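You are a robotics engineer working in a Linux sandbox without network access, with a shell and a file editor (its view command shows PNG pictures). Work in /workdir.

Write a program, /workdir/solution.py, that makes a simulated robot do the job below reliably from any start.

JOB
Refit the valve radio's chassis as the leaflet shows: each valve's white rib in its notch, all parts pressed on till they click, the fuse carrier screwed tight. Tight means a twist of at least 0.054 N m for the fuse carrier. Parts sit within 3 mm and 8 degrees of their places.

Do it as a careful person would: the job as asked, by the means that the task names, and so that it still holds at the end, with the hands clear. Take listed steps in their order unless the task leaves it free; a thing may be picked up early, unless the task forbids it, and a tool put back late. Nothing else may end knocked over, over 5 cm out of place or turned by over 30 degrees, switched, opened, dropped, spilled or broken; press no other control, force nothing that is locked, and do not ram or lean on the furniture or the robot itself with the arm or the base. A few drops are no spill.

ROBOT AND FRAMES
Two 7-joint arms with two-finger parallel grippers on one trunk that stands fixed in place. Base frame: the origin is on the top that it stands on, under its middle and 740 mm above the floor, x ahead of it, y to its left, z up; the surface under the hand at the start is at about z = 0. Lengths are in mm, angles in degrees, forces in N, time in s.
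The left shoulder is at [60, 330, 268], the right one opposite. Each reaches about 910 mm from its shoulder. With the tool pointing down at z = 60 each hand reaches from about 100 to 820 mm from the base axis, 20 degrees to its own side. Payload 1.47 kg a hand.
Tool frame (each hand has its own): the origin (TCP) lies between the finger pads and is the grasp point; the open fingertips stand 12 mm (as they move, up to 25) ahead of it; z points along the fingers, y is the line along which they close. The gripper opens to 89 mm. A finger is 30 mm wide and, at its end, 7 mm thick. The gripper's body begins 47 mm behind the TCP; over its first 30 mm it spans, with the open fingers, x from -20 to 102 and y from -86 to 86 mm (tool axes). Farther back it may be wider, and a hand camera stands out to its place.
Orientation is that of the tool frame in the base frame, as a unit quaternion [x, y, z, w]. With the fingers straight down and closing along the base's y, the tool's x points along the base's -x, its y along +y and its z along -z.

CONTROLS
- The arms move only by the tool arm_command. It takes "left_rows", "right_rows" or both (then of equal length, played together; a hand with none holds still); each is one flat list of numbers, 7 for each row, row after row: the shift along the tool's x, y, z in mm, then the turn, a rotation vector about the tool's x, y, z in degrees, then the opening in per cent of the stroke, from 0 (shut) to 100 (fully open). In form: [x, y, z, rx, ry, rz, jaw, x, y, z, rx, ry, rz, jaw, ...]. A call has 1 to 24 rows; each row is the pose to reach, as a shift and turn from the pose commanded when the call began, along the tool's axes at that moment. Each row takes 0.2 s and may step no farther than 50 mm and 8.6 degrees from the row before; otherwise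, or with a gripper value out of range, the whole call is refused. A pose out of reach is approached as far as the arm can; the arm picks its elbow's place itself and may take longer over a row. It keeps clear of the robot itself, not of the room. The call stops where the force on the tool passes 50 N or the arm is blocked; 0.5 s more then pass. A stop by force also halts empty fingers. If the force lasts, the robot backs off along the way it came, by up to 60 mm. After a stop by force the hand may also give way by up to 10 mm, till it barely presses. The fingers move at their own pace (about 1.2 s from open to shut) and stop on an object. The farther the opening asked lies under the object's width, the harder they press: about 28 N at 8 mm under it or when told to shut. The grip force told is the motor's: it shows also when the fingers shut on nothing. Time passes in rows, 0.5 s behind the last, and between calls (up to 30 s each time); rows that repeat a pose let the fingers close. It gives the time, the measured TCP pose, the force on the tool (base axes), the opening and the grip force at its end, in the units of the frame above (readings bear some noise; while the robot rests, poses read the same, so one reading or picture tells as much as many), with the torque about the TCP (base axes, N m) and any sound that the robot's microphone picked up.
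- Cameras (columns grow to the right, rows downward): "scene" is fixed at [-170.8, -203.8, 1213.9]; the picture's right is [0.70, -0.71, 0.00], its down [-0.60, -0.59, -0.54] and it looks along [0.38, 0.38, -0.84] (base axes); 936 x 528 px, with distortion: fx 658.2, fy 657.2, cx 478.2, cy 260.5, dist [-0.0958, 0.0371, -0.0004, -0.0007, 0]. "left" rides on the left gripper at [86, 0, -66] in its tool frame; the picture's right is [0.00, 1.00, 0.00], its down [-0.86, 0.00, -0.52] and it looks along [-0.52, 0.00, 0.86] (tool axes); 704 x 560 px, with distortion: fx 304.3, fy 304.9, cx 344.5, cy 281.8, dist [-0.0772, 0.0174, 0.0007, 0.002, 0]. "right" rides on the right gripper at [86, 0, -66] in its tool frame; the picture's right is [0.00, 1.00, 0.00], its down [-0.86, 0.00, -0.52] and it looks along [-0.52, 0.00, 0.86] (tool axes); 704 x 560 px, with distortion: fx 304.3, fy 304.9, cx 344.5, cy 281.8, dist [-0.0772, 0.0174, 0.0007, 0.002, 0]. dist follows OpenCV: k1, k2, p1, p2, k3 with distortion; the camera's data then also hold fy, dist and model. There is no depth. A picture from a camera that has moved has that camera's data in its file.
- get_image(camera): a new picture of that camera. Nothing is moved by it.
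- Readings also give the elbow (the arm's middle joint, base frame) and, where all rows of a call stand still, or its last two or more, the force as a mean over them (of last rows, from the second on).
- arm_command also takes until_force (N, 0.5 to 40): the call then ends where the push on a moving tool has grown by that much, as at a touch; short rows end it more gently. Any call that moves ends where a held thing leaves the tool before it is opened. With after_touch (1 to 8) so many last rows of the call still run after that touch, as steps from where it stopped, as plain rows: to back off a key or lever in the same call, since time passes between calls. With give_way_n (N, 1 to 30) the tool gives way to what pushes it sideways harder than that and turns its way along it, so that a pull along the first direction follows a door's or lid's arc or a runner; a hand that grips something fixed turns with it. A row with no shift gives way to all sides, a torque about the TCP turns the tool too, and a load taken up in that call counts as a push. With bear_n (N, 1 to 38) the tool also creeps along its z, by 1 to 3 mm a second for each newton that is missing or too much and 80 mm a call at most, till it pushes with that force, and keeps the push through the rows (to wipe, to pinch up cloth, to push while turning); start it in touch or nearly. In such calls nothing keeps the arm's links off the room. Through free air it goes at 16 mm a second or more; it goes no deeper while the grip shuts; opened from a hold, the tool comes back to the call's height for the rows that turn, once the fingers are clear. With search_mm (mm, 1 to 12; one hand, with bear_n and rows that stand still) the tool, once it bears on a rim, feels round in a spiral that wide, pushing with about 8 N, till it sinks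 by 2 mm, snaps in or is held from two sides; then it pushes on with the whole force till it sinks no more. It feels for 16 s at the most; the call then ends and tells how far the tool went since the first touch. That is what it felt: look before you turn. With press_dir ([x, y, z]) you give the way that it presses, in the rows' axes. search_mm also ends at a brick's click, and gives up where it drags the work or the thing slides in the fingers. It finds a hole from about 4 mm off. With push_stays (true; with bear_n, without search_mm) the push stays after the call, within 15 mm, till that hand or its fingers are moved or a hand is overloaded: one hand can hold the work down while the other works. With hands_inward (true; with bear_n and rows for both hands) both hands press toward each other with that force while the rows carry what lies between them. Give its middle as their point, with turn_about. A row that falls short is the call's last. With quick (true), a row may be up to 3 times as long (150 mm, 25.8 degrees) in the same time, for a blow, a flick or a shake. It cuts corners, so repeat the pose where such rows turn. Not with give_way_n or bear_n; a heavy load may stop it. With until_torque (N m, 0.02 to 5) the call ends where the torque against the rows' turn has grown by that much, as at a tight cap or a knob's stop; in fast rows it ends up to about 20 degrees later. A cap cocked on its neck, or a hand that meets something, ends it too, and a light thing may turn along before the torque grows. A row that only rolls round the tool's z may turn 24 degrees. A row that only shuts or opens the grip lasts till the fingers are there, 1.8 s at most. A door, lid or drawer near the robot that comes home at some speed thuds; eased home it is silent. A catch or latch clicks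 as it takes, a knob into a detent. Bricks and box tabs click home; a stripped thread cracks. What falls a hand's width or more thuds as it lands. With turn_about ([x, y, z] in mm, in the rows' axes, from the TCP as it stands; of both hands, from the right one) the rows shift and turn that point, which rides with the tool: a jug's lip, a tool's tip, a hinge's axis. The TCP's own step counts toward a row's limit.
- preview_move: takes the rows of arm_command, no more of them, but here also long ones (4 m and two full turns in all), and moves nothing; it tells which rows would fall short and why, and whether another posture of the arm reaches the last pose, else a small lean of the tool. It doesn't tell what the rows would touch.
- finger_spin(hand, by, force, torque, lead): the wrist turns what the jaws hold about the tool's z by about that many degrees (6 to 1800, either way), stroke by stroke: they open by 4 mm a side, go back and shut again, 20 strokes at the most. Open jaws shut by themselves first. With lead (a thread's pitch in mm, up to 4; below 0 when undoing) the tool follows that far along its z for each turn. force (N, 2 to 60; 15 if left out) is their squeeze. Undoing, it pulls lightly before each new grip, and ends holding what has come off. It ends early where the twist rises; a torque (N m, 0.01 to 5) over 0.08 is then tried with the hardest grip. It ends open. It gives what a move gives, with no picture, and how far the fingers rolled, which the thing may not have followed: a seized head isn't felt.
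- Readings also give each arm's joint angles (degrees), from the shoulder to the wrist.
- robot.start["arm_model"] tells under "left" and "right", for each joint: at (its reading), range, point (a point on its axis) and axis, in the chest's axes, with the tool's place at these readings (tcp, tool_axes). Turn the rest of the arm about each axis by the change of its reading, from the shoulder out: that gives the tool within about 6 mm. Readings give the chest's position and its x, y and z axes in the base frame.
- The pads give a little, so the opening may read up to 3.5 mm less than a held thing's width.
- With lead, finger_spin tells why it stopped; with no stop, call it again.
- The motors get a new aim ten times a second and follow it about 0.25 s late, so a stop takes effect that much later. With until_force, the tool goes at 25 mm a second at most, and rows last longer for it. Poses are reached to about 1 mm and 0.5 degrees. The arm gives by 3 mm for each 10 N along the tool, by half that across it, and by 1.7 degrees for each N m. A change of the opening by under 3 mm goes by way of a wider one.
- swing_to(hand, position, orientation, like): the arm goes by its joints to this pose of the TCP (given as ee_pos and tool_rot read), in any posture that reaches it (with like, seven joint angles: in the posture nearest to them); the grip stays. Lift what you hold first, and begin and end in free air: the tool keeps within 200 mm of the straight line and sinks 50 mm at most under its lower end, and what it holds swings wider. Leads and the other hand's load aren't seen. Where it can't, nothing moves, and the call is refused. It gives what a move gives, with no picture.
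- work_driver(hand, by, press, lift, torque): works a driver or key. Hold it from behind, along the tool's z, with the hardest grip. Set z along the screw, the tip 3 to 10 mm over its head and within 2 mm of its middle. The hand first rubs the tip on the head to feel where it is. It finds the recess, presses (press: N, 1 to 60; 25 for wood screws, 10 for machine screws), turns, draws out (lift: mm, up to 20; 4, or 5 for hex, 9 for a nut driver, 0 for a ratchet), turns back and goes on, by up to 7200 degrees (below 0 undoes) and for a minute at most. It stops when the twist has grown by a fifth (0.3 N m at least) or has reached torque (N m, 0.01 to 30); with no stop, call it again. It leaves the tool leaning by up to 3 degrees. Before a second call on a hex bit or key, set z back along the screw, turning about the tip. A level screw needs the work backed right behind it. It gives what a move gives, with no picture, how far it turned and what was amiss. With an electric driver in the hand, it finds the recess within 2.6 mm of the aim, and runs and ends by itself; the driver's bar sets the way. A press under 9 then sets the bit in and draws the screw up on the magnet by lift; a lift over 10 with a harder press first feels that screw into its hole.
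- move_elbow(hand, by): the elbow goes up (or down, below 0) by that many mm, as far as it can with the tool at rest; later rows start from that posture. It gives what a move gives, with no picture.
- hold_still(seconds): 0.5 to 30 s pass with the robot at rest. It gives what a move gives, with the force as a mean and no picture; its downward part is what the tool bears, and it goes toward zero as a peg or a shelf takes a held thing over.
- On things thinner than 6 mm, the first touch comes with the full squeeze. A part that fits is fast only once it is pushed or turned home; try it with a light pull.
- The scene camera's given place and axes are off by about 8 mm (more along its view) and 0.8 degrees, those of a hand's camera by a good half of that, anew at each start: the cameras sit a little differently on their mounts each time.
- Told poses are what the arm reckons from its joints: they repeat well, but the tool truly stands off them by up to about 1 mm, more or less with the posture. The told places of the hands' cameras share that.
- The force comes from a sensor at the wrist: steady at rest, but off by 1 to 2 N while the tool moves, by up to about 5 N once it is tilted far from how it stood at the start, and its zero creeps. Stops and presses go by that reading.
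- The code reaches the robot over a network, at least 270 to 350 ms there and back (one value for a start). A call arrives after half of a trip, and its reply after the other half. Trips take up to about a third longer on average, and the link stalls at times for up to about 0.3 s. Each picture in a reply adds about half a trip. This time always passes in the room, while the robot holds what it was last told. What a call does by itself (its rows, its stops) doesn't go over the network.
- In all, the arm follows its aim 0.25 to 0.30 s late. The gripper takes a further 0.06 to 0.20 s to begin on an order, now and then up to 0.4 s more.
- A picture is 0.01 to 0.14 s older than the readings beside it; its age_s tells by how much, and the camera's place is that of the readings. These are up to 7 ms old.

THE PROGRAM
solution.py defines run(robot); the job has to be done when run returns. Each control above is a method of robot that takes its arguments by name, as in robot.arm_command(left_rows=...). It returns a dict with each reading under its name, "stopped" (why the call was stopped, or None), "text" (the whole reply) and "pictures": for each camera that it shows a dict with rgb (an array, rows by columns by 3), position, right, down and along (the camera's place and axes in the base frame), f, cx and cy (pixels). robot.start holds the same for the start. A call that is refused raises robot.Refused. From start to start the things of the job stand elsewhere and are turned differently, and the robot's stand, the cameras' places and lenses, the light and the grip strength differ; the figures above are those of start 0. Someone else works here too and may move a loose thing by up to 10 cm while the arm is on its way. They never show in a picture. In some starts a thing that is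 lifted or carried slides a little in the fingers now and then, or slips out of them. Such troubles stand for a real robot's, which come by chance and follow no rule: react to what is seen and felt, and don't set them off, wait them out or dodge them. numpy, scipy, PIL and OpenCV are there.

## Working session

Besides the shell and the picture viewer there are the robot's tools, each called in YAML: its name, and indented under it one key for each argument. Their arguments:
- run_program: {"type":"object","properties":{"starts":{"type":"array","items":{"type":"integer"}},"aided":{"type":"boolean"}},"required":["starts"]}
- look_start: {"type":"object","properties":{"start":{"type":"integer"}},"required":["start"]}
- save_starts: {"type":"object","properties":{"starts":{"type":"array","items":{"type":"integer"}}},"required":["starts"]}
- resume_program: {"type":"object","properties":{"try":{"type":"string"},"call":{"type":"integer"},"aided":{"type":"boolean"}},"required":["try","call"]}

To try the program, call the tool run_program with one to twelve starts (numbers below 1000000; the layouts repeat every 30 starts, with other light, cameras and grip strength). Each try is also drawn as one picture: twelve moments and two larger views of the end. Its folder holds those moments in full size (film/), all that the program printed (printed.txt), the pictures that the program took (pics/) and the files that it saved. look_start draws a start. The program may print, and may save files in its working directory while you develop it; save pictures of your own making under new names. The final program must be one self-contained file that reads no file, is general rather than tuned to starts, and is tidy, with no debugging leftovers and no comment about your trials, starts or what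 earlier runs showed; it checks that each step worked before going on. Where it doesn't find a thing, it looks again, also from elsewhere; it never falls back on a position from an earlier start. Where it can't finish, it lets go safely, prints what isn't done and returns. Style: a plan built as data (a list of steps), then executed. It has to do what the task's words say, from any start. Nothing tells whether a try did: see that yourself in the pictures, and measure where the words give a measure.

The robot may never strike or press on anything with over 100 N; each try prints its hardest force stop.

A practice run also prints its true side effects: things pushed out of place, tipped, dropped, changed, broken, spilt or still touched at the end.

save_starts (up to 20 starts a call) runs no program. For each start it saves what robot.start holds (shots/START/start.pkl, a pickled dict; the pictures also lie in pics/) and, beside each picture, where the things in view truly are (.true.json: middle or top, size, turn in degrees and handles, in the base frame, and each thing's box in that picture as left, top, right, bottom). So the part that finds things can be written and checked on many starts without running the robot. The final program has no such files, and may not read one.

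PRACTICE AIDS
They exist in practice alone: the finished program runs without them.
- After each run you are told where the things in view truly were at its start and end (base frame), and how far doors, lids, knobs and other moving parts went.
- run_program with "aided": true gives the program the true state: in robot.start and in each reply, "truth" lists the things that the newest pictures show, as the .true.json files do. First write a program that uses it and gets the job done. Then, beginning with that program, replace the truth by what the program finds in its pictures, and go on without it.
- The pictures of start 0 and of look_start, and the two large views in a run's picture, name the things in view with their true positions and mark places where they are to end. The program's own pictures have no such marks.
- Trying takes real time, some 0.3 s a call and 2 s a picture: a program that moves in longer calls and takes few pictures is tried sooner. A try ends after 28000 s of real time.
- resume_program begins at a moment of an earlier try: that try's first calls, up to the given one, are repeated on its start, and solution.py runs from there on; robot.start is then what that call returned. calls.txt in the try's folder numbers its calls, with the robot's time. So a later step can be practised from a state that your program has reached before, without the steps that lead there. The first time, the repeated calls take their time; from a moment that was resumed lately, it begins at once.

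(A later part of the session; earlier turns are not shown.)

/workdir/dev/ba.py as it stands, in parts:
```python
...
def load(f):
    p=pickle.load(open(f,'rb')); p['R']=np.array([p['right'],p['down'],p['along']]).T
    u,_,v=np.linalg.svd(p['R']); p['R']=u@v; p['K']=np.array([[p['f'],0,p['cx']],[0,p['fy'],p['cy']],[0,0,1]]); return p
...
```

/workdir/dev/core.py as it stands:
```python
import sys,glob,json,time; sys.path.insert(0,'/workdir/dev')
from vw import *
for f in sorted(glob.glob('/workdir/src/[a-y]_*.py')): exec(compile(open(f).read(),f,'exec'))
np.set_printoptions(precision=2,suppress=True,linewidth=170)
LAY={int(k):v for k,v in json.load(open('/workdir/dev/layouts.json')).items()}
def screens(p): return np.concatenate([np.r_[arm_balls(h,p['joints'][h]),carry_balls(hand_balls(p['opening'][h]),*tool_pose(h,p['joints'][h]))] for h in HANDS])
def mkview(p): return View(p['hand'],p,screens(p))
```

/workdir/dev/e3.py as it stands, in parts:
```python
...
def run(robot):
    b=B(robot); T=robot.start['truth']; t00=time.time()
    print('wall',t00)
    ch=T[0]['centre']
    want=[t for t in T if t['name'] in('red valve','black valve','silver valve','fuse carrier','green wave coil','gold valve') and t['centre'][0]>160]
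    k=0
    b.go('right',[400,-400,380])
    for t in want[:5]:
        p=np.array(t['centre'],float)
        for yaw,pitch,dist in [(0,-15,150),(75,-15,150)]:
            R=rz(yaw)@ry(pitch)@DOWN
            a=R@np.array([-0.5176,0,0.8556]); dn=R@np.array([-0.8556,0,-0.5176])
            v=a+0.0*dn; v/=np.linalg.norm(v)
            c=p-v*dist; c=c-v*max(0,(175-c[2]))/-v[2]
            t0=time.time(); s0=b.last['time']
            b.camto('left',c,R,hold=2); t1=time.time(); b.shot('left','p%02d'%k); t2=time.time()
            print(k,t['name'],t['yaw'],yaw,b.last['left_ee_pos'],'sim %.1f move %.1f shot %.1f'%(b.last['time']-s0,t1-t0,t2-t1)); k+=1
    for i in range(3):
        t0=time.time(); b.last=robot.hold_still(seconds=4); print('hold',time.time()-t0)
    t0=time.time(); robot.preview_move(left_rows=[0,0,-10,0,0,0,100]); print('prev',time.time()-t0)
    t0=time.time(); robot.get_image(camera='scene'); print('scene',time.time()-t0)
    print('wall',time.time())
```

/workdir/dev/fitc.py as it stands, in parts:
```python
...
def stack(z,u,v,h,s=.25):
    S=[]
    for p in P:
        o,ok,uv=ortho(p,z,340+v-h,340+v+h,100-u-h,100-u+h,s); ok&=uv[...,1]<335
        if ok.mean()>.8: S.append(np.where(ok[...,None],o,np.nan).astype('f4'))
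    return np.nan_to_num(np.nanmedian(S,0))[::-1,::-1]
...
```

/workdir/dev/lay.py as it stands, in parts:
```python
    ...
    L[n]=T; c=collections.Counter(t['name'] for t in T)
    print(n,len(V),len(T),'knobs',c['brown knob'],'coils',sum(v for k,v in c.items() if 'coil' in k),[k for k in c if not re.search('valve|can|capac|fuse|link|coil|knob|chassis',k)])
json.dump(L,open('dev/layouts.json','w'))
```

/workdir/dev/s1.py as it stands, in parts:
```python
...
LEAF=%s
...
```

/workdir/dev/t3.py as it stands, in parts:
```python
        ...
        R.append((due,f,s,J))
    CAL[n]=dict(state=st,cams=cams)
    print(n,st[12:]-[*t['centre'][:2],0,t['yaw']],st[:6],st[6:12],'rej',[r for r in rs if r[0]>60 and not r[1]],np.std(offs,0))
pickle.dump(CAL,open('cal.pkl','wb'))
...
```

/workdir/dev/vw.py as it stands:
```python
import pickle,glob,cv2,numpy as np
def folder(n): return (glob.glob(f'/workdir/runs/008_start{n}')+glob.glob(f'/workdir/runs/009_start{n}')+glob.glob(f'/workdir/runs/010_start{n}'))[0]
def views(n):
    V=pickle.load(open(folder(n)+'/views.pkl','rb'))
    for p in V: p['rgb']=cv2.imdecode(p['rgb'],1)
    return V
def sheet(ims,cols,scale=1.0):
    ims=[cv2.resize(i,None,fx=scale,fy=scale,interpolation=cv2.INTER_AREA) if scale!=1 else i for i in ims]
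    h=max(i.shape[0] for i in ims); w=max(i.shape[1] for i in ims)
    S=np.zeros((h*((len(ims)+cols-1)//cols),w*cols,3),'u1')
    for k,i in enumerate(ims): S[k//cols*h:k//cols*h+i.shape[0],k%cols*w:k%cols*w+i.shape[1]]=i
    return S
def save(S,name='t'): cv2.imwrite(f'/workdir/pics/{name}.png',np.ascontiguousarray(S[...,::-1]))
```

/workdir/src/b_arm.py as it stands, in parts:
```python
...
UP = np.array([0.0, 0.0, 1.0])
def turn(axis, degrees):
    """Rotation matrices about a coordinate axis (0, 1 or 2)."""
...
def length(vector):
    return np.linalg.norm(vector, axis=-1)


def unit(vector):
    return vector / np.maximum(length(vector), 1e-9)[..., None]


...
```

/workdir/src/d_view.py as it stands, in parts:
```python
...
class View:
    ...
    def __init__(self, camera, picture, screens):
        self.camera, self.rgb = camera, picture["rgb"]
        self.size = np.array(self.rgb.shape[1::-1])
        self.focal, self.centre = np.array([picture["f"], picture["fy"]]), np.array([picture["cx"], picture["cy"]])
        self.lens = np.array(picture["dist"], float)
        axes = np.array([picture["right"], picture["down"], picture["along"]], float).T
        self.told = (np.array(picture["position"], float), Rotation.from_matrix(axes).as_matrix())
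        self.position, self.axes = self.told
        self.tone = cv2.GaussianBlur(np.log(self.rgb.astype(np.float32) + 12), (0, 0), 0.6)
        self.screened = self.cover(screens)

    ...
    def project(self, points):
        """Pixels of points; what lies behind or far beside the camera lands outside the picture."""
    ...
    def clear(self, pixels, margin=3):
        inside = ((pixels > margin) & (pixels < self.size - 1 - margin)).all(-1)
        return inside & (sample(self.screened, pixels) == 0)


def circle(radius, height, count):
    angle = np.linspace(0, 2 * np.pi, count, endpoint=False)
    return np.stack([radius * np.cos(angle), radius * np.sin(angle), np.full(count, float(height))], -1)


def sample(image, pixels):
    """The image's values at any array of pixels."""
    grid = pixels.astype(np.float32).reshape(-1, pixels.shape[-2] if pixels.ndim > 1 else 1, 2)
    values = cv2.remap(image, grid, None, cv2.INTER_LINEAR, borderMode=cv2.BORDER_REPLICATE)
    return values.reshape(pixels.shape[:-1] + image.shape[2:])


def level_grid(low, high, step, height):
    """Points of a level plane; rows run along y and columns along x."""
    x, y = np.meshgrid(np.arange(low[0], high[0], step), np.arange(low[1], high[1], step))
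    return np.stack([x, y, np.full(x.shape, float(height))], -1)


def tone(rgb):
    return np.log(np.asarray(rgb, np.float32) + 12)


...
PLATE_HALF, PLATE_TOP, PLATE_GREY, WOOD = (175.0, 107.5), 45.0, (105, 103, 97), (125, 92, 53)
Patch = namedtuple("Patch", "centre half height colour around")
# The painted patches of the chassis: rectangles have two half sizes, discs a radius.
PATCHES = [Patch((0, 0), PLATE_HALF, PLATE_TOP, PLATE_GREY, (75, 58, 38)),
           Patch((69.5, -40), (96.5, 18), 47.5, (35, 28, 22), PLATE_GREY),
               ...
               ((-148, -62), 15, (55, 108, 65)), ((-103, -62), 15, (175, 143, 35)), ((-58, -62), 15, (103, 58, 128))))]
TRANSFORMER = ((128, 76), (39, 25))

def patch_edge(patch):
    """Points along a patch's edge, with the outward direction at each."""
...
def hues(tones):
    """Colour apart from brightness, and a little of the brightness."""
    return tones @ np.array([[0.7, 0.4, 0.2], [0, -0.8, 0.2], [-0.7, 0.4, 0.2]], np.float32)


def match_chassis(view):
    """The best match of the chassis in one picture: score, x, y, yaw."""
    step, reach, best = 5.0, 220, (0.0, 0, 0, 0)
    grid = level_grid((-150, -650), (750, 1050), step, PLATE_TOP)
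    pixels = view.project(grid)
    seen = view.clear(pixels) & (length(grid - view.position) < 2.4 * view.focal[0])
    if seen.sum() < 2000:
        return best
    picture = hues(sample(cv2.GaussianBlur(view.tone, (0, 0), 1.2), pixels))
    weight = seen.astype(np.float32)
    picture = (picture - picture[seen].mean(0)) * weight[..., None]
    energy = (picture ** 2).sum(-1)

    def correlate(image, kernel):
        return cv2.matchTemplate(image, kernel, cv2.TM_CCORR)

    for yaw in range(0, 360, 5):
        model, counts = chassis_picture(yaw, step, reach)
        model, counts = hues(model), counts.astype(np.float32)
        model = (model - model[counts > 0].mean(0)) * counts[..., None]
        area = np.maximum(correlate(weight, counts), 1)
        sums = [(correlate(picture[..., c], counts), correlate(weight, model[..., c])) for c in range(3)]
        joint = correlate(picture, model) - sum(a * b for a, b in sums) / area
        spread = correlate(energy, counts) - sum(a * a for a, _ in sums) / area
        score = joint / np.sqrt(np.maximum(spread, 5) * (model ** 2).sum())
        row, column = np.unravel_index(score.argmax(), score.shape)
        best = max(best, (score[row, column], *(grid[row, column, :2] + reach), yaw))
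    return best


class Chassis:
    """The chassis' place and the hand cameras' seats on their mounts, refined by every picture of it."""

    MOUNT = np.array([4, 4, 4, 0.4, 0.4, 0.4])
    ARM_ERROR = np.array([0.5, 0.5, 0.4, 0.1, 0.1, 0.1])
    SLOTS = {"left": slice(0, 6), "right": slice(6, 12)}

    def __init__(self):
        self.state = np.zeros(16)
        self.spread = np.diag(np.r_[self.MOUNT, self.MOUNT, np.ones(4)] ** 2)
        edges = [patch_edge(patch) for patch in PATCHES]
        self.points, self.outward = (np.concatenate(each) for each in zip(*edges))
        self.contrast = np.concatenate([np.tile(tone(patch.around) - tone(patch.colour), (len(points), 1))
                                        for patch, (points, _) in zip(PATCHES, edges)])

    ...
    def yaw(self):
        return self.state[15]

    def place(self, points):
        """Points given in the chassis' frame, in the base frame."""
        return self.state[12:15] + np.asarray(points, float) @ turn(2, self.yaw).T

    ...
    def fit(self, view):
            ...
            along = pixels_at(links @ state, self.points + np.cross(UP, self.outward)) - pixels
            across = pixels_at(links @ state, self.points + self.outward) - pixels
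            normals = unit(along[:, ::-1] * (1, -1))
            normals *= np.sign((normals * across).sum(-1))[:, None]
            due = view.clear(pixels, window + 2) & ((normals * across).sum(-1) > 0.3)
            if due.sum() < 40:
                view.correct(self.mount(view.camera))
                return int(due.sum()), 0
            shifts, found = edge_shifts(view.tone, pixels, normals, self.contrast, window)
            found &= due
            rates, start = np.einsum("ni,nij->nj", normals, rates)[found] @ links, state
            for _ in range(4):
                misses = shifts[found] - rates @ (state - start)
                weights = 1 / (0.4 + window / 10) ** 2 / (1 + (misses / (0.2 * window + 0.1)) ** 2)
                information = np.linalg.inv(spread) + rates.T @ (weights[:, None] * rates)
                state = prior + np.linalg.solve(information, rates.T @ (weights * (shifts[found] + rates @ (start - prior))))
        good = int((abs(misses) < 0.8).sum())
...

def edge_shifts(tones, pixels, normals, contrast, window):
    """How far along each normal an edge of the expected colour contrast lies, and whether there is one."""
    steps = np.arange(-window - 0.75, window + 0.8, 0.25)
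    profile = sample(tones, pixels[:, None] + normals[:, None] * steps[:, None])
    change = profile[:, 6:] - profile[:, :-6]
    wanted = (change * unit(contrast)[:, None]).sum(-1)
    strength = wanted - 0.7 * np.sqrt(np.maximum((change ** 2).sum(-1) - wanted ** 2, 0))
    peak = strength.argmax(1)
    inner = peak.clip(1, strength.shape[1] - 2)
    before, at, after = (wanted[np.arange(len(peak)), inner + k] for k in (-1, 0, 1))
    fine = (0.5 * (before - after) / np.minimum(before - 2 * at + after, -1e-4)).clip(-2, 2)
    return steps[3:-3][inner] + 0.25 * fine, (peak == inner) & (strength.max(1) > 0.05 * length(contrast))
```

```bash
cd /workdir; python3 - <<'E'
s=open('src/d_view.py').read()
s=s.replace("self.tone = cv2.GaussianBlur(np.log(self.rgb.astype(np.float32) + 12), (0, 0), 0.6)","self.smooth = cv2.GaussianBlur(self.rgb.astype(np.float32), (0, 0), 0.6)")
s=s.replace("edge_shifts(view.tone,","edge_shifts(view.smooth,")
s=s.replace("np.tile(tone(patch.around) - tone(patch.colour), (len(points), 1))","np.tile(np.subtract(patch.around, patch.colour), (len(points), 1))")
s=s.replace("def edge_shifts(tones,","def edge_shifts(image,").replace("profile = sample(tones,","profile = sample(image,")
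s=s.replace("MOUNT = np.array([4, 4, 4, 0.4, 0.4, 0.4])","MOUNT = np.array([3.3, 3.3, 6.5, 0.35, 0.35, 0.35])")
s=s.replace("Patch((0, 0), PLATE_HALF, PLATE_TOP, PLATE_GREY, (75, 58, 38))","Patch((0, 0), (174.6, 107.1), 43.8, PLATE_GREY, (75, 58, 38))")
a=s.index("def match_chassis"); b=s.index("    weight = seen.astype")
s=s[:a]+'''def mosaic(views, grid):
    """The tones of a level grid of points, averaged over the pictures, and where they were seen."""
    total, weights = np.zeros(grid.shape, np.float32), np.zeros(grid.shape[:2], np.float32)
    for view in views:
        pixels, offsets = view.project(grid), grid - view.position
        weight = view.clear(pixels) * (view.focal[0] * offsets[..., 2] / length(offsets) ** 2) ** 4
        total += weight[..., None] * tone(sample(cv2.GaussianBlur(view.smooth, (0, 0), 1), pixels))
        weights += weight
    return total / np.maximum(weights, 1e-9)[..., None], weights > 0.004


def match_chassis(views):
    """The best match of the chassis in some pictures: score, x, y, yaw."""
    step, reach, best = 6.0, 216, (0.0, 0, 0, 0)
    grid = level_grid((-100, -550), (730, 950), step, PLATE_TOP)
    picture, seen = mosaic(views, grid)
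    if seen.sum() < 2000:
        return best
    picture = hues(picture)
'''+s[b:]
open('src/d_view.py','w').write(s)
t=open('dev/t3.py').read().replace("w.tone","w.smooth").replace("    print(n,st[12:]","    if 0: print(n,st[12:]").replace("CAL[n]=dict","OFF+=offs; CAL[n]=dict").replace("R=[];","R=[]; OFF=[];")+"print(np.std(OFF,0),np.abs(OFF).max(0))\n"
open('dev/t3.py','w').write(t)
E
cd dev; python3 t3.py
```

```text
(0, 0) (174.6, 107.1) 0.8479420898394786 [ 0.19 -0.13 -0.35 -0.5  -0.44  0.11] 0.45802317816985777 0.32314679641158794 0.8096355711448688
(69.5, -40) (96.5, 18) 0.981414809769388 [ 0.16 -0.06 -0.85 -0.44 -0.46  0.91] 0.4168132741442317 0.19572068513837354 0.9809637120761452
(69.5, -40) (92.5, 15) 0.9897772352761672 [ 0.13 -0.04 -0.11  0.18  0.18  0.08] 0.24323787163194985 0.14195472661679648 0.9872051795899491
(-135, 75) 22.5 0.9687307319651194 [-0.13  0.15  0.04  0.02 -0.11] 0.2108069202273345 0.13098195030785928 0.9166212038552464
(-72, 75) 22.5 0.8398547801532876 [ 0.03  0.11  0.08 -0.06  0.12] 0.1434196678902365 0.1297993435242158 0.9814601344860711
(-135, 12) 23.5 0.8712035082020465 [-0.13 -0.01  0.09 -0.04  0.02] 0.16541813361840893 0.13417568202873353 0.9835943325876212
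(-15, 12) 23.5 0.8823573237967516 [ 0.05  0.03  0.23 -0.02  0.11] 0.25821803761078027 0.28007990375613173 0.9318584818035971
(105, 12) 23.5 0.8809072230124861 [ 0.1   0.01  0.32  0.02 -0.01] 0.20780729318668395 0.16771287412311997 0.9336144254059389
(-148, -62) 15 0.9709681715275004 [-0.15 -0.15 -0.03  0.12 -0.26] 0.21470799105713637 0.1277482803135316 0.9750377177341928
(-103, -62) 15 0.9486280672065756 [-0.03 -0.15  0.04  0.04 -0.13] 0.18060625991683527 0.13779328985144865 0.9836901121304791
(-58, -62) 15 0.8689230053500814 [ 0.04 -0.12  0.05 -0.   -1.1 ] 1.25 0.27051880065299594 0.7052603399812609
[0.48 0.39 0.31 0.07 0.07 0.05] [1.43 1.12 1.4  0.23 0.24 0.17]
```

```bash
cd /workdir/dev; cat > t4.py <<'E'
from core import *
CAL=pickle.load(open('cal.pkl','rb')); A={}
for n in range(0,30,2):
    V=views(n); C=Chassis(); C.state=CAL[n]['state']; B={}
    for p,cam in zip(V,CAL[n]['cams']):
        if p['tag']!='chassis': continue
        w=mkview(p); w.position,w.axes=cam
        for k,pa in enumerate(PATCHES):
            P,O=patch_edge(pa)
            for sgn in (-1,1):
                px=w.project(C.place(P+sgn*O*(2 if k in(1,2) else 3))); ok=w.clear(px)
                B.setdefault((k,sgn),[]).append(sample(w.smooth,px)[ok])
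    for k in B: A.setdefault(k,[]).append(np.median(np.concatenate(B[k]),0))
for k in A: print(k,np.median(A[k],0).round(),np.min(A[k],0).round(),np.max(A[k],0).round())
E
python3 t4.py
```

```text
(0, -1) [106. 104.  93.] [94. 89. 78.] [132. 128. 113.]
(0, 1) [101.  78.  55.] [88. 70. 46.] [126. 104.  71.]
(1, -1) [96. 79. 57.] [76. 62. 42.] [118. 103.  76.]
(1, 1) [98. 96. 88.] [87. 86. 78.] [137. 133. 119.]
(2, -1) [164. 145.  98.] [142. 127.  85.] [209. 185. 127.]
(2, 1) [79. 64. 51.] [61. 49. 36.] [98. 84. 69.]
(3, -1) [36. 32. 28.] [28. 20. 15.] [47. 41. 38.]
(3, 1) [96. 95. 85.] [75. 71. 63.] [114. 112. 105.]
(4, -1) [137. 131. 124.] [123. 115. 100.] [188. 182. 171.]
(4, 1) [98. 98. 90.] [87. 84. 76.] [130. 128. 114.]
(5, -1) [103.  39.  31.] [86. 28. 21.] [129.  45.  39.]
(5, 1) [101.  97.  85.] [81. 77. 69.] [118. 111. 104.]
(6, -1) [119.  91.  42.] [103.  82.  35.] [156. 124.  58.]
(6, 1) [102. 101.  92.] [92. 87. 77.] [140. 136. 120.]
(7, -1) [59. 70. 90.] [49. 63. 78.] [ 83.  95. 119.]
(7, 1) [99. 97. 90.] [83. 83. 78.] [144. 141. 125.]
(8, -1) [47. 86. 51.] [36. 69. 41.] [ 58. 105.  63.]
(8, 1) [104. 105.  94.] [83. 82. 74.] [125. 127. 114.]
(9, -1) [161. 132.  35.] [128. 103.  27.] [188. 158.  47.]
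(9, 1) [109. 107.  92.] [85. 85. 75.] [131. 132. 113.]
(10, -1) [84. 52. 93.] [69. 45. 75.] [108.  69. 115.]
(10, 1) [107. 106.  96.] [89. 88. 79.] [137. 133. 124.]
```

```bash
cd /workdir; python3 - <<'E'
s=open('src/d_view.py').read()
a=s.index("PLATE_HALF, PLATE_TOP"); b=s.index("TRANSFORMER =")
s=s[:a]+'''PLATE_HALF, PLATE_TOP, PLATE_GREY, WOOD = (175.0, 107.5), 45.0, (102, 100, 91), (115, 85, 50)
Patch = namedtuple("Patch", "centre half height colour around")
# The painted patches of the chassis: rectangles have two half sizes, discs a radius.
PATCHES = [Patch((0, 0), (174.2, 106.7), 43.5, PLATE_GREY, (78, 62, 44)),
           Patch((69.6, -40), (92.7, 15.2), 48, (170, 150, 100), (50, 40, 30)),
           *(Patch(centre, radius, PLATE_TOP, colour, PLATE_GREY) for centre, radius, colour in (
               ((-135, 75), 22.5, (36, 32, 28)), ((-72, 75), 22.5, (150, 143, 135)),
               ((-135, 12), 23.5, (105, 38, 31)), ((-15, 12), 23.5, (120, 90, 36)), ((105, 12), 23.5, (57, 70, 94)),
               ((-148, -62), 15, (47, 86, 51)), ((-103, -62), 15, (161, 132, 35)), ((-58, -62), 15, (84, 52, 93))))]
'''+s[b:]
open('src/d_view.py','w').write(s)
E
cd dev; python3 t3.py
cat > t5.py <<'E'
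from core import *
CAL=pickle.load(open('cal.pkl','rb'))
# side-on rectified crops of each kind
best={}
for n in range(30):
    V=views(n)
    for p,cam in zip(V,CAL[n]['cams']):
        w=mkview(p); w.position,w.axes=cam
        for t in LAY[n]:
            if t['tilt'] or 'chassis' in t['name']: continue
            c=np.array(t['centre']); d=c-w.position; ang=np.degrees(np.arccos(-unit(d)[2])); px=w.project(np.array([c,c*[1,1,0],c*[1,1,2]]))
            if ang<48 or not w.clear(px,30).all(): continue
            side=unit(np.cross(d,UP)); up=np.cross(side,unit(d)); a,b=np.meshgrid(np.arange(-32,32,.25),np.arange(56,-56,-.25))
            best.setdefault(t['name'],[]).append((length(d)/np.sin(np.radians(ang))**2,n,ang,None))
            L=best[t['name']]; L.sort(key=lambda e:e[0]); del L[2:]
            for i,e in enumerate(L):
                if e[3] is None:
                    im=cv2.remap(w.rgb,w.project(c+a[...,None]*side+b[...,None]*up).astype('f4'),None,cv2.INTER_CUBIC); im=(255*(im/190).clip(0,1)**.75).astype('u1'); cv2.putText(im,f'{t["name"][:12]} {ang:.0f}',(3,15),0,.5,(0,255,255)); L[i]=e[:3]+(im,)
save(sheet([best[k][i][3] for i in (0,) for k in sorted(best)],7))
E
python3 t5.py
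```

```text
(0, 0) (174.2, 106.7) 0.855403450194769 [ 0.14 -0.1  -0.12 -0.24 -0.17  0.11] 0.32476147158227886 0.30427286642458384 0.8272658669234172
(69.6, -40) (92.7, 15.2) 0.9899584669575732 [-0.03  0.   -0.16 -0.04 -0.01  0.07] 0.1439195335741606 0.13359218891816002 0.9877854487519915
(-135, 75) 22.5 0.9701649701649702 [-0.08  0.12  0.04 -0.02 -0.09] 0.1977288434057934 0.13389739588708488 0.9158827785817656
(-72, 75) 22.5 0.8448261891256786 [ 0.04  0.08  0.07 -0.09  0.14] 0.14256018011076377 0.13278567049352077 0.9784193362746979
(-135, 12) 23.5 0.9751587748211271 [-0.08  0.01 -0.    0.04 -0.16] 0.18623030476642632 0.13477291227748223 0.9372629843363561
(-15, 12) 23.5 0.9018455743879473 [ 0.01  0.19  0.34  0.04 -0.  ] 0.5370173176460025 0.5623636790579445 0.7094052789842967
(105, 12) 23.5 0.9414880410494083 [ 0.01  0.04  0.13  0.15 -0.16] 0.1955526910066404 0.18440025370220003 0.9169303797468354
(-148, -62) 15 0.9764659479358401 [-0.1  -0.07 -0.07  0.11 -0.25] 0.1861698182007061 0.1245362098810206 0.9695704860643598
(-103, -62) 15 0.9542186001917545 [-0.02 -0.07 -0.    0.05 -0.17] 0.18406981649510257 0.14234998466741555 0.9801557397638784
(-58, -62) 15 0.9685621821544151 [-0.01 -0.06  0.    0.11 -0.22] 0.15675142948791432 0.11706075547441902 0.9785202863961814
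[0.47 0.39 0.32 0.06 0.06 0.05] [1.33 1.28 1.57 0.23 0.23 0.16]
```

View /workdir/pics/t.png

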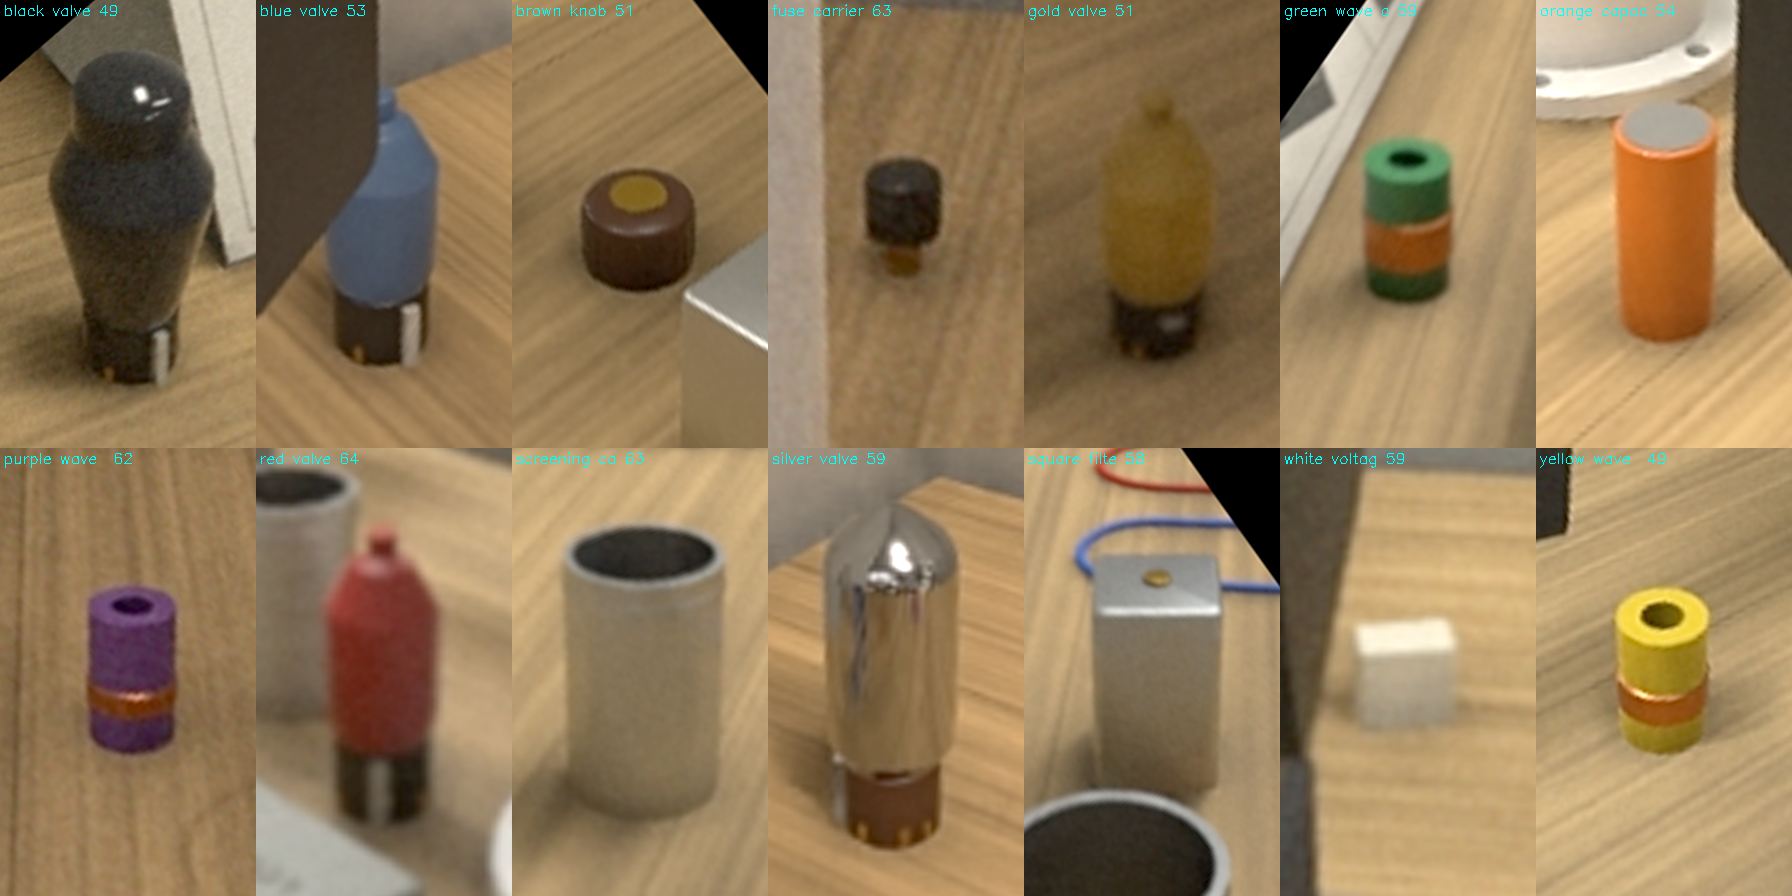

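```bash
cd /workdir; sed -i 's/(120, 90, 36)/(138, 100, 38)/; s/(174.2, 106.7), 43.5/(174.0, 106.6), 43.4/' src/d_view.py; cd dev; python3 t3.py | tail -7 | head -2
cat > lab0.py <<'E'
from core import *
CAL=pickle.load(open('cal.pkl','rb')); LEAF=json.load(open('leaf.json'))
def cviews(n):
    W=[]
    for p,cam in zip(views(n),CAL[n]['cams']):
        w=mkview(p); w.position,w.axes=cam; W.append(w)
    return W
def med(W,grid,maxang=52):
    S=[]
    for w in W:
        px=w.project(grid); ok=w.clear(px)&(-unit(grid-w.position)[...,2]>np.cos(np.radians(maxang)))
        if ok.any(): S.append(np.where(ok[...,None],sample(w.smooth,px),np.nan).astype('f2'))
    import warnings; warnings.simplefilter('ignore')
    if not S: return np.zeros(grid.shape,'f4')
    S=np.sort(np.array(S),0); k=(~np.isnan(S[...,:1])).sum(0,keepdims=True); return np.nan_to_num(np.take_along_axis(S,np.maximum(k-1,0)//2+0*S[:1].astype(bool),0)[0]).astype('f4')
if __name__=='__main__':
  for n in range(30):
    W=cviews(n); y=LEAF[str(n)][1]
    out={z:med(W,level_grid((-80,y-560),(720,y+640),2,z),60) for z in (17,34)}
    pickle.dump(out,open(f'/tmp/mos{n}.pkl','wb'))
E
time python3 lab0.py; python3 -c "
from core import *
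save(sheet([(pickle.load(open(f'/tmp/mos{n}.pkl','rb'))[17]*1.3).clip(0,255).astype('u1') for n in range(10)],5))"
```

```text
(-135, 12) 23.5 0.9750539697769249 [-0.04  0.01 -0.03  0.04 -0.17] 0.18419244185611583 0.13251975707182057 0.9379253792537925
(-15, 12) 23.5 0.8800479508503783 [-0.01  0.02  0.19 -0.05  0.08] 0.2344460912958369 0.20627582593951654 0.9669674782904819
real	1m12.471s
user	1m15.413s
sys	0m2.266s
```

View /workdir/pics/t.png

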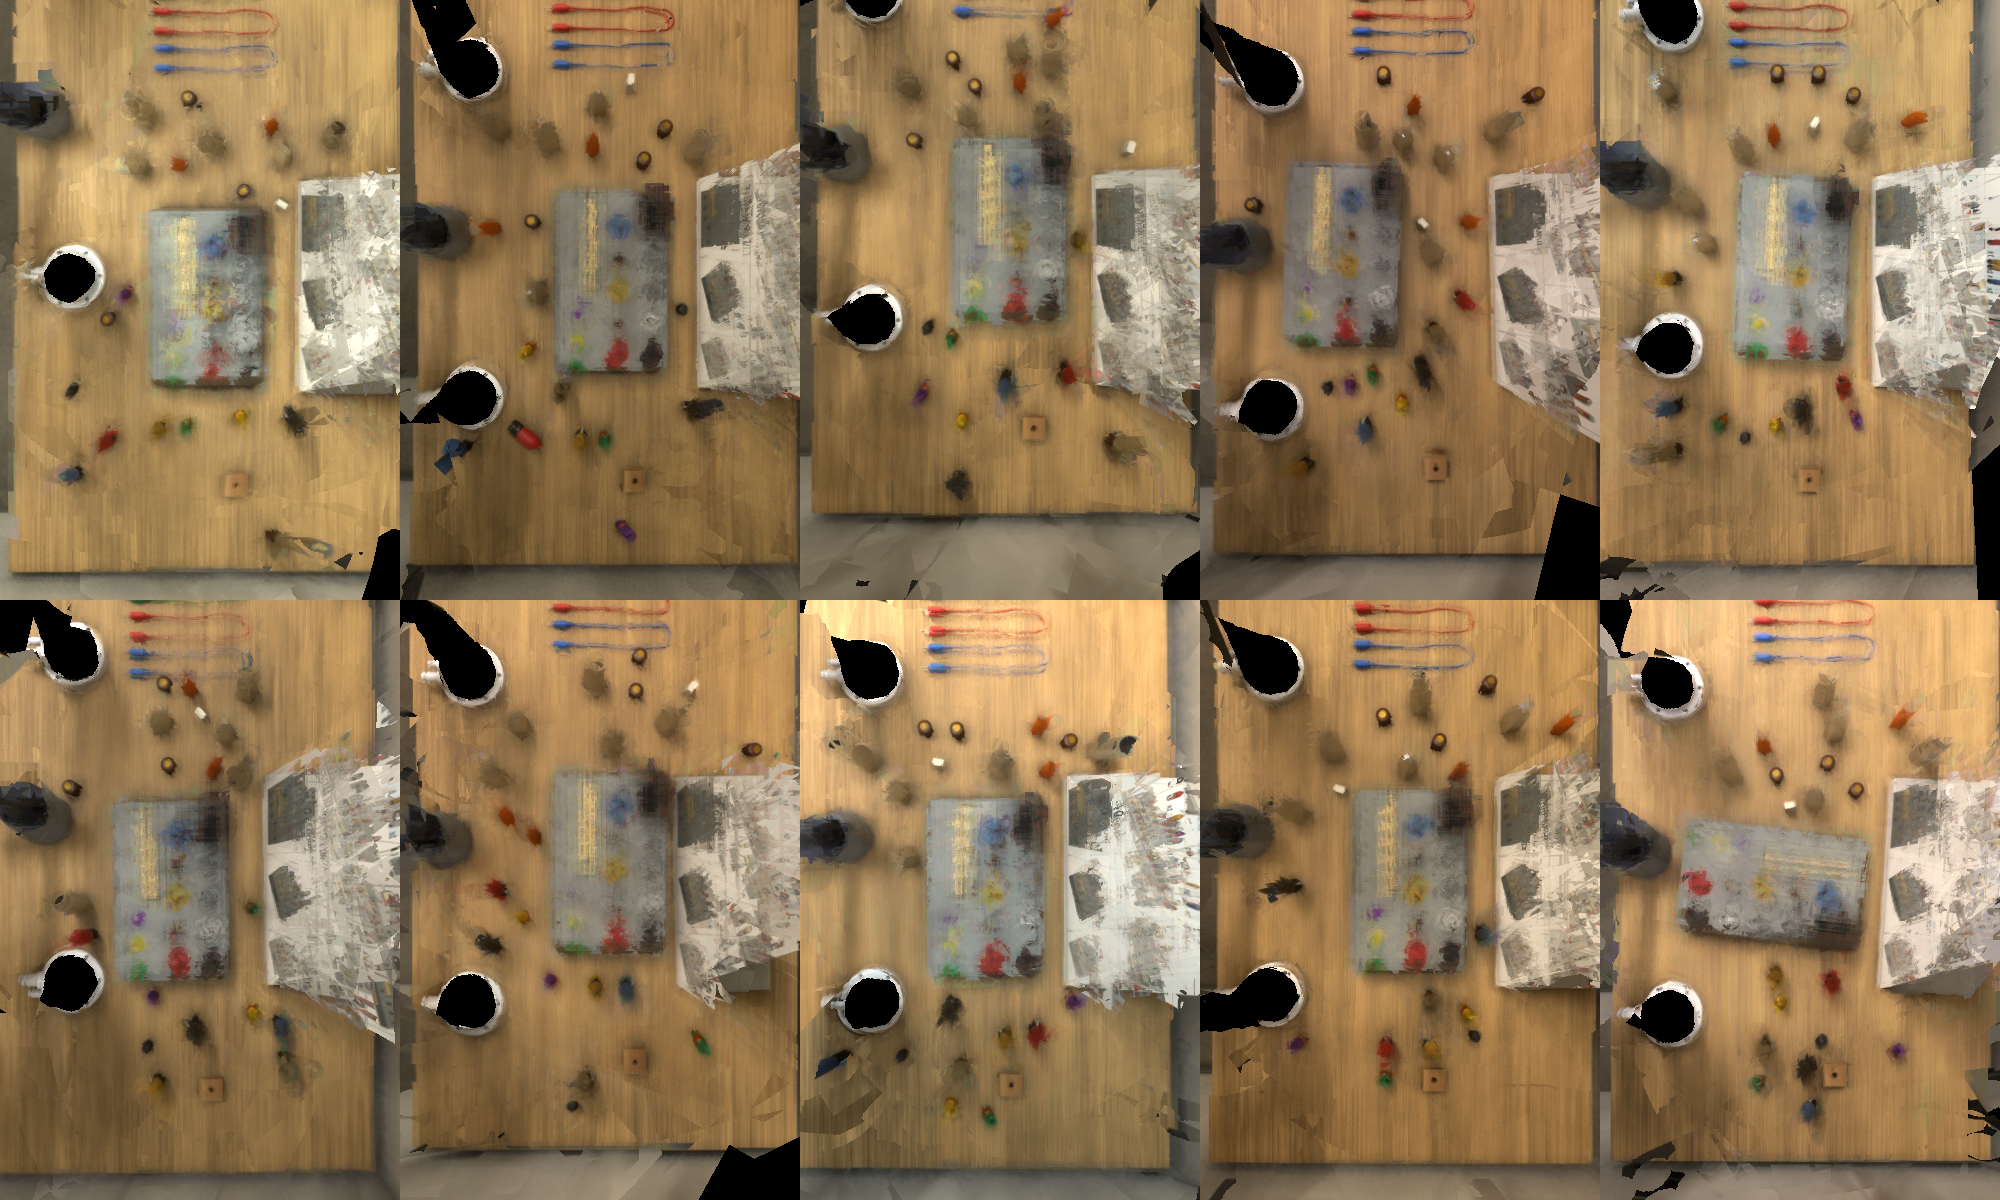

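```bash
cd /workdir/dev; cat > lab1.py <<'E'
from lab0 import *
def peaks(S,k,known,org,ok):
    S=np.where(ok,S,-9).astype('f4'); out=[]
    for p in known: cv2.circle(S,tuple(((np.array(p[:2])-org)/2).round().astype(int).tolist()),15,-9,-1)
    for _ in range(k):
        r,c=np.unravel_index(S.argmax(),S.shape); out.append((org+2*np.array([c,r]),S[r,c])); cv2.circle(S,(int(c),int(r)),15,-9,-1)
    return out
def ringfit(W,xy,z,r,con,shape=None):
    x=np.r_[xy,0.]; O=circle(1,0,32)
    for win in (5,3,2):
        obs=[]
        for w in W:
            P=np.r_[x[:2],z]+r*O; px=w.project(P); d=unit(P.mean(0)-w.position)
            if -d[2]<.55 or not w.clear(px,8).all(): continue
            al=w.project(P+np.cross(UP,O))-px; ac=w.project(P+O)-px; nm=unit(al[:,::-1]*(1,-1)); nm*=np.sign((nm*ac).sum(-1))[:,None]
            s,f=edge_shifts(w.smooth,px,nm,np.tile(con,(32,1)),win); J=np.stack([((w.project(P+e)-px)*nm).sum(-1) for e in np.eye(3)[:2]]+[(nm*ac).sum(-1)],-1); obs.append((s[f],J[f]))
        if not obs: return x,0
        s=np.concatenate([o[0] for o in obs]); J=np.concatenate([o[1] for o in obs]); d=least_squares(lambda a:J@a-s,np.zeros(3),loss='cauchy',f_scale=.5).x; x[:2]+=d[:2]; x[2]=d[2]
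    return x,len(obs)
OUT={}; ims=[]
for n in range(30):
    M=pickle.load(open(f'/tmp/mos{n}.pkl','rb')); lf=LEAF[str(n)]; org=np.array([-80,lf[1]-560]); G=level_grid(org,(720,lf[1]+640),2,0)[:M[17].shape[0],:M[17].shape[1]]; W=cviews(n)
    C=Chassis(); C.state=CAL[n]['state']; L=(G-C.state[12:15])@turn(2,C.yaw); ok=((abs(L[...,0])>183)|(abs(L[...,1])>115))&~((G[...,0]>lf[0]+10)&(abs(G[...,1]-lf[1])<215))&(M[17].sum(-1)>0)&(G[...,1]>lf[1]-470)&(G[...,1]<lf[1]+540)&(G[...,0]>-30)
    for b in ((60,330),(60,-330),(0,0)): ok&=length(G[...,:2]-b)>72
    T=[dict(t) for t in LAY[n] if 'chassis' not in t['name'] and 'knob' not in t['name']]; known=[t['centre'] for t in T]
    def ring(I,a,b):
        k=np.hypot(*np.meshgrid(np.arange(-14,15),np.arange(-14,15)))*2; k=((k>=a)&(k<=b)).astype('f4'); return cv2.filter2D(I,-1,k/k.sum())
    t=tone(M[17]); lum=t.mean(-1); add=[]
    S=np.minimum(ring(t[...,0],0,4)-ring(t[...,0],9,12),ring(lum,20,27)-ring(lum,9,12))
    for xy,s in peaks(S,3,known,org,ok): x,k=ringfit(W,xy,20,7.3,(-70,-60,-5)); add.append(('brown knob',x,20,s,k))
    t=tone(M[34])
    for name,S,con in (('green wave coil',t[...,1]-t[...,0],(-40,-90,-60)),('purple wave coil',t[...,2]-t[...,1],(-70,-30,-80)),('yellow wave coil',t[...,1]-t[...,2],(-140,-120,-20))):
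        if not any(u['name']==name for u in T):
            xy,s=peaks(ring(S,4,9),1,known,org,ok)[0]; x,k=ringfit(W,xy,36,5,-np.array(con)); add.append((name,x,36,s,k))
    t=tone(M[17]); exp=np.r_[lf[:2]]+(-170,390); S=ring(lum,8,14)-ring(lum,0,3)
    xy,s=peaks(S,1,known+[a[1] for a in add],org,length(G[...,:2]-exp)<90)[0]; x,k=ringfit(W,xy,12,4.5,(70,50,30)); add.append(('block',x,12,s,k))
    for name,x,h,s,k in add:
        T.append(dict(name=name,centre=[x[0],x[1],h/2],yaw=0,tilt=0,size=[0,0,h],own=True))
        im=(med(W,level_grid(x[:2]-30,x[:2]+29.9,.6,h))*1.3).clip(0,255).astype('u1'); cv2.circle(im,(50,50),2,(255,0,255),-1); cv2.putText(im,f'{n}{name[0]} {k} {x[2]:.1f}',(2,12),0,.42,(0,255,255)); ims.append(im)
    OUT[n]=T
json.dump(OUT,open('parts.json','w')); save(sheet(ims,18))
E
time python3 lab1.py
```

```text
real	0m28.282s
user	0m27.803s
sys	0m0.543s
```

View /workdir/pics/t.png

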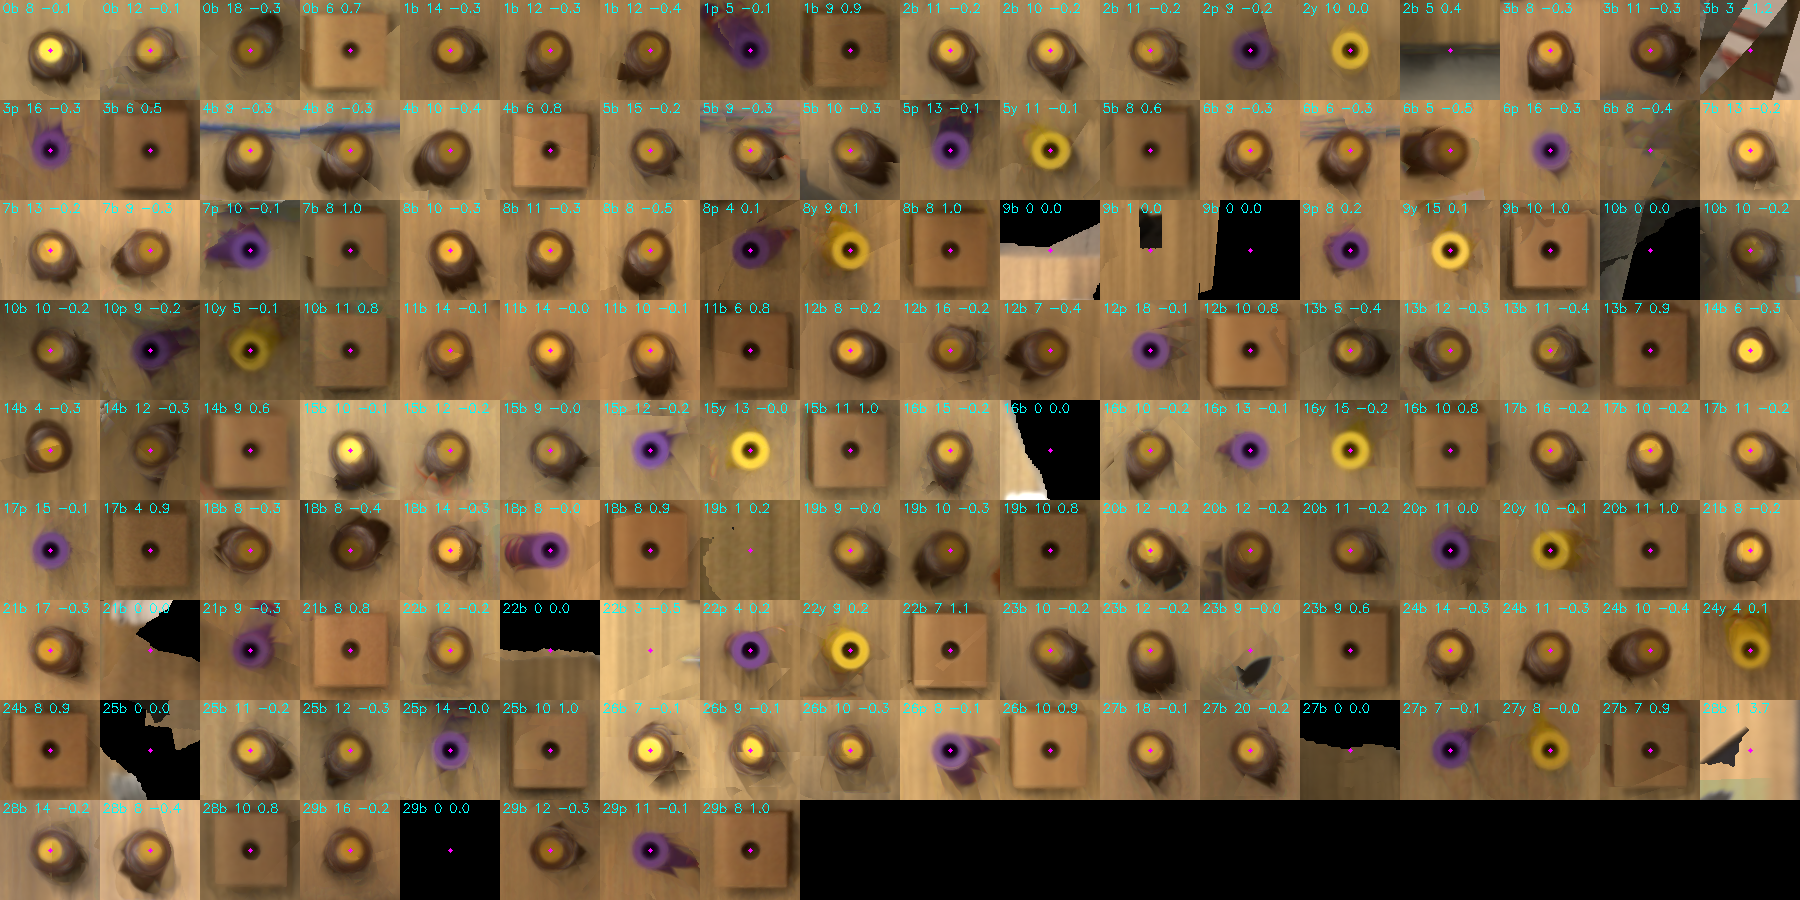

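```bash
cd /workdir/dev; python3 - <<'E'
s=open('lab1.py').read()
s=s.replace("    for b in ((60,330)","    ok&=cv2.erode((M[17].sum(-1)>0).astype('u1'),np.ones((21,21)))>0\n    for b in ((60,330)")
s=s.replace("ring(lum,20,27)-ring(lum,9,12))","ring(lum,20,27)-ring(lum,9,12)); S=np.minimum(S,ring(t[...,0]-t[...,2],0,4)-ring(t[...,0]-t[...,2],9,12)); S=S-np.maximum(ring(lum**2,9,12)-ring(lum,9,12)**2,0)**.5")
s=s.replace("S=ring(lum,8,14)-ring(lum,0,3)","S=ring(lum,8,14)-ring(lum,0,3)-2*np.maximum(ring(lum**2,8,18)-ring(lum,8,18)**2,0)**.5").replace("length(G[...,:2]-exp)<90","(length(G[...,:2]-exp)<150)&ok")
s=s.replace("ims.append(im)","ims.append(im) if 'coil' not in name else 0").replace("save(sheet(ims,18))","save(sheet(ims,16))")
open('lab1.py','w').write(s)
E
python3 lab1.py
```

```text
(no output)
```

View /workdir/pics/t.png

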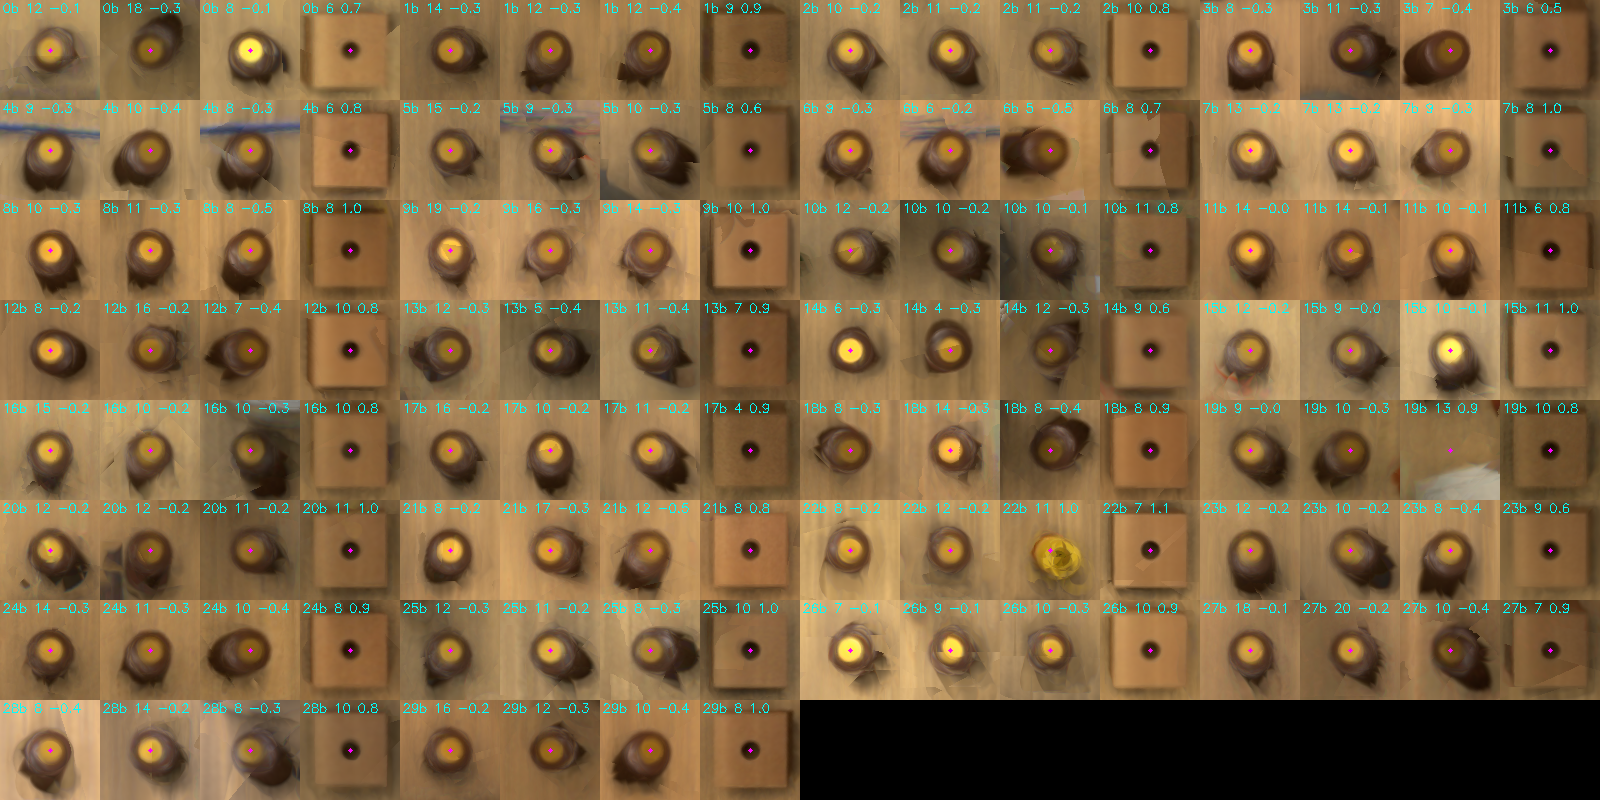

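```bash
cd /workdir/dev; python3 -c "
from lab0 import *
P=json.load(open('parts.json')); ims=[]
for n in (19,22):
    W=cviews(n); y=LEAF[str(n)][1]; im=(med(W,level_grid((-80,y-560),(720,y+640),1.25,20),65)*1.3).clip(0,255).astype('u1')
    for t in P[str(n)]: cv2.circle(im,tuple(((np.array(t['centre'][:2])-(-80,y-560))/1.25).astype(int).tolist()),16,(0,255,0))
    ims.append(im); print(y)
x,y,_=[t for t in P['9'] if t['name']=='block'][0]['centre']; W=cviews(9)
ims.append(sheet([(med(W,level_grid((x-40,y-40),(x+39.9,y+39.9),.25,z),65)*1.3).clip(0,255).astype('u1') for z in (6,8,10,12,14,16)],2))
save(sheet(ims,3))"
```

```text
340.1
-51.9
```

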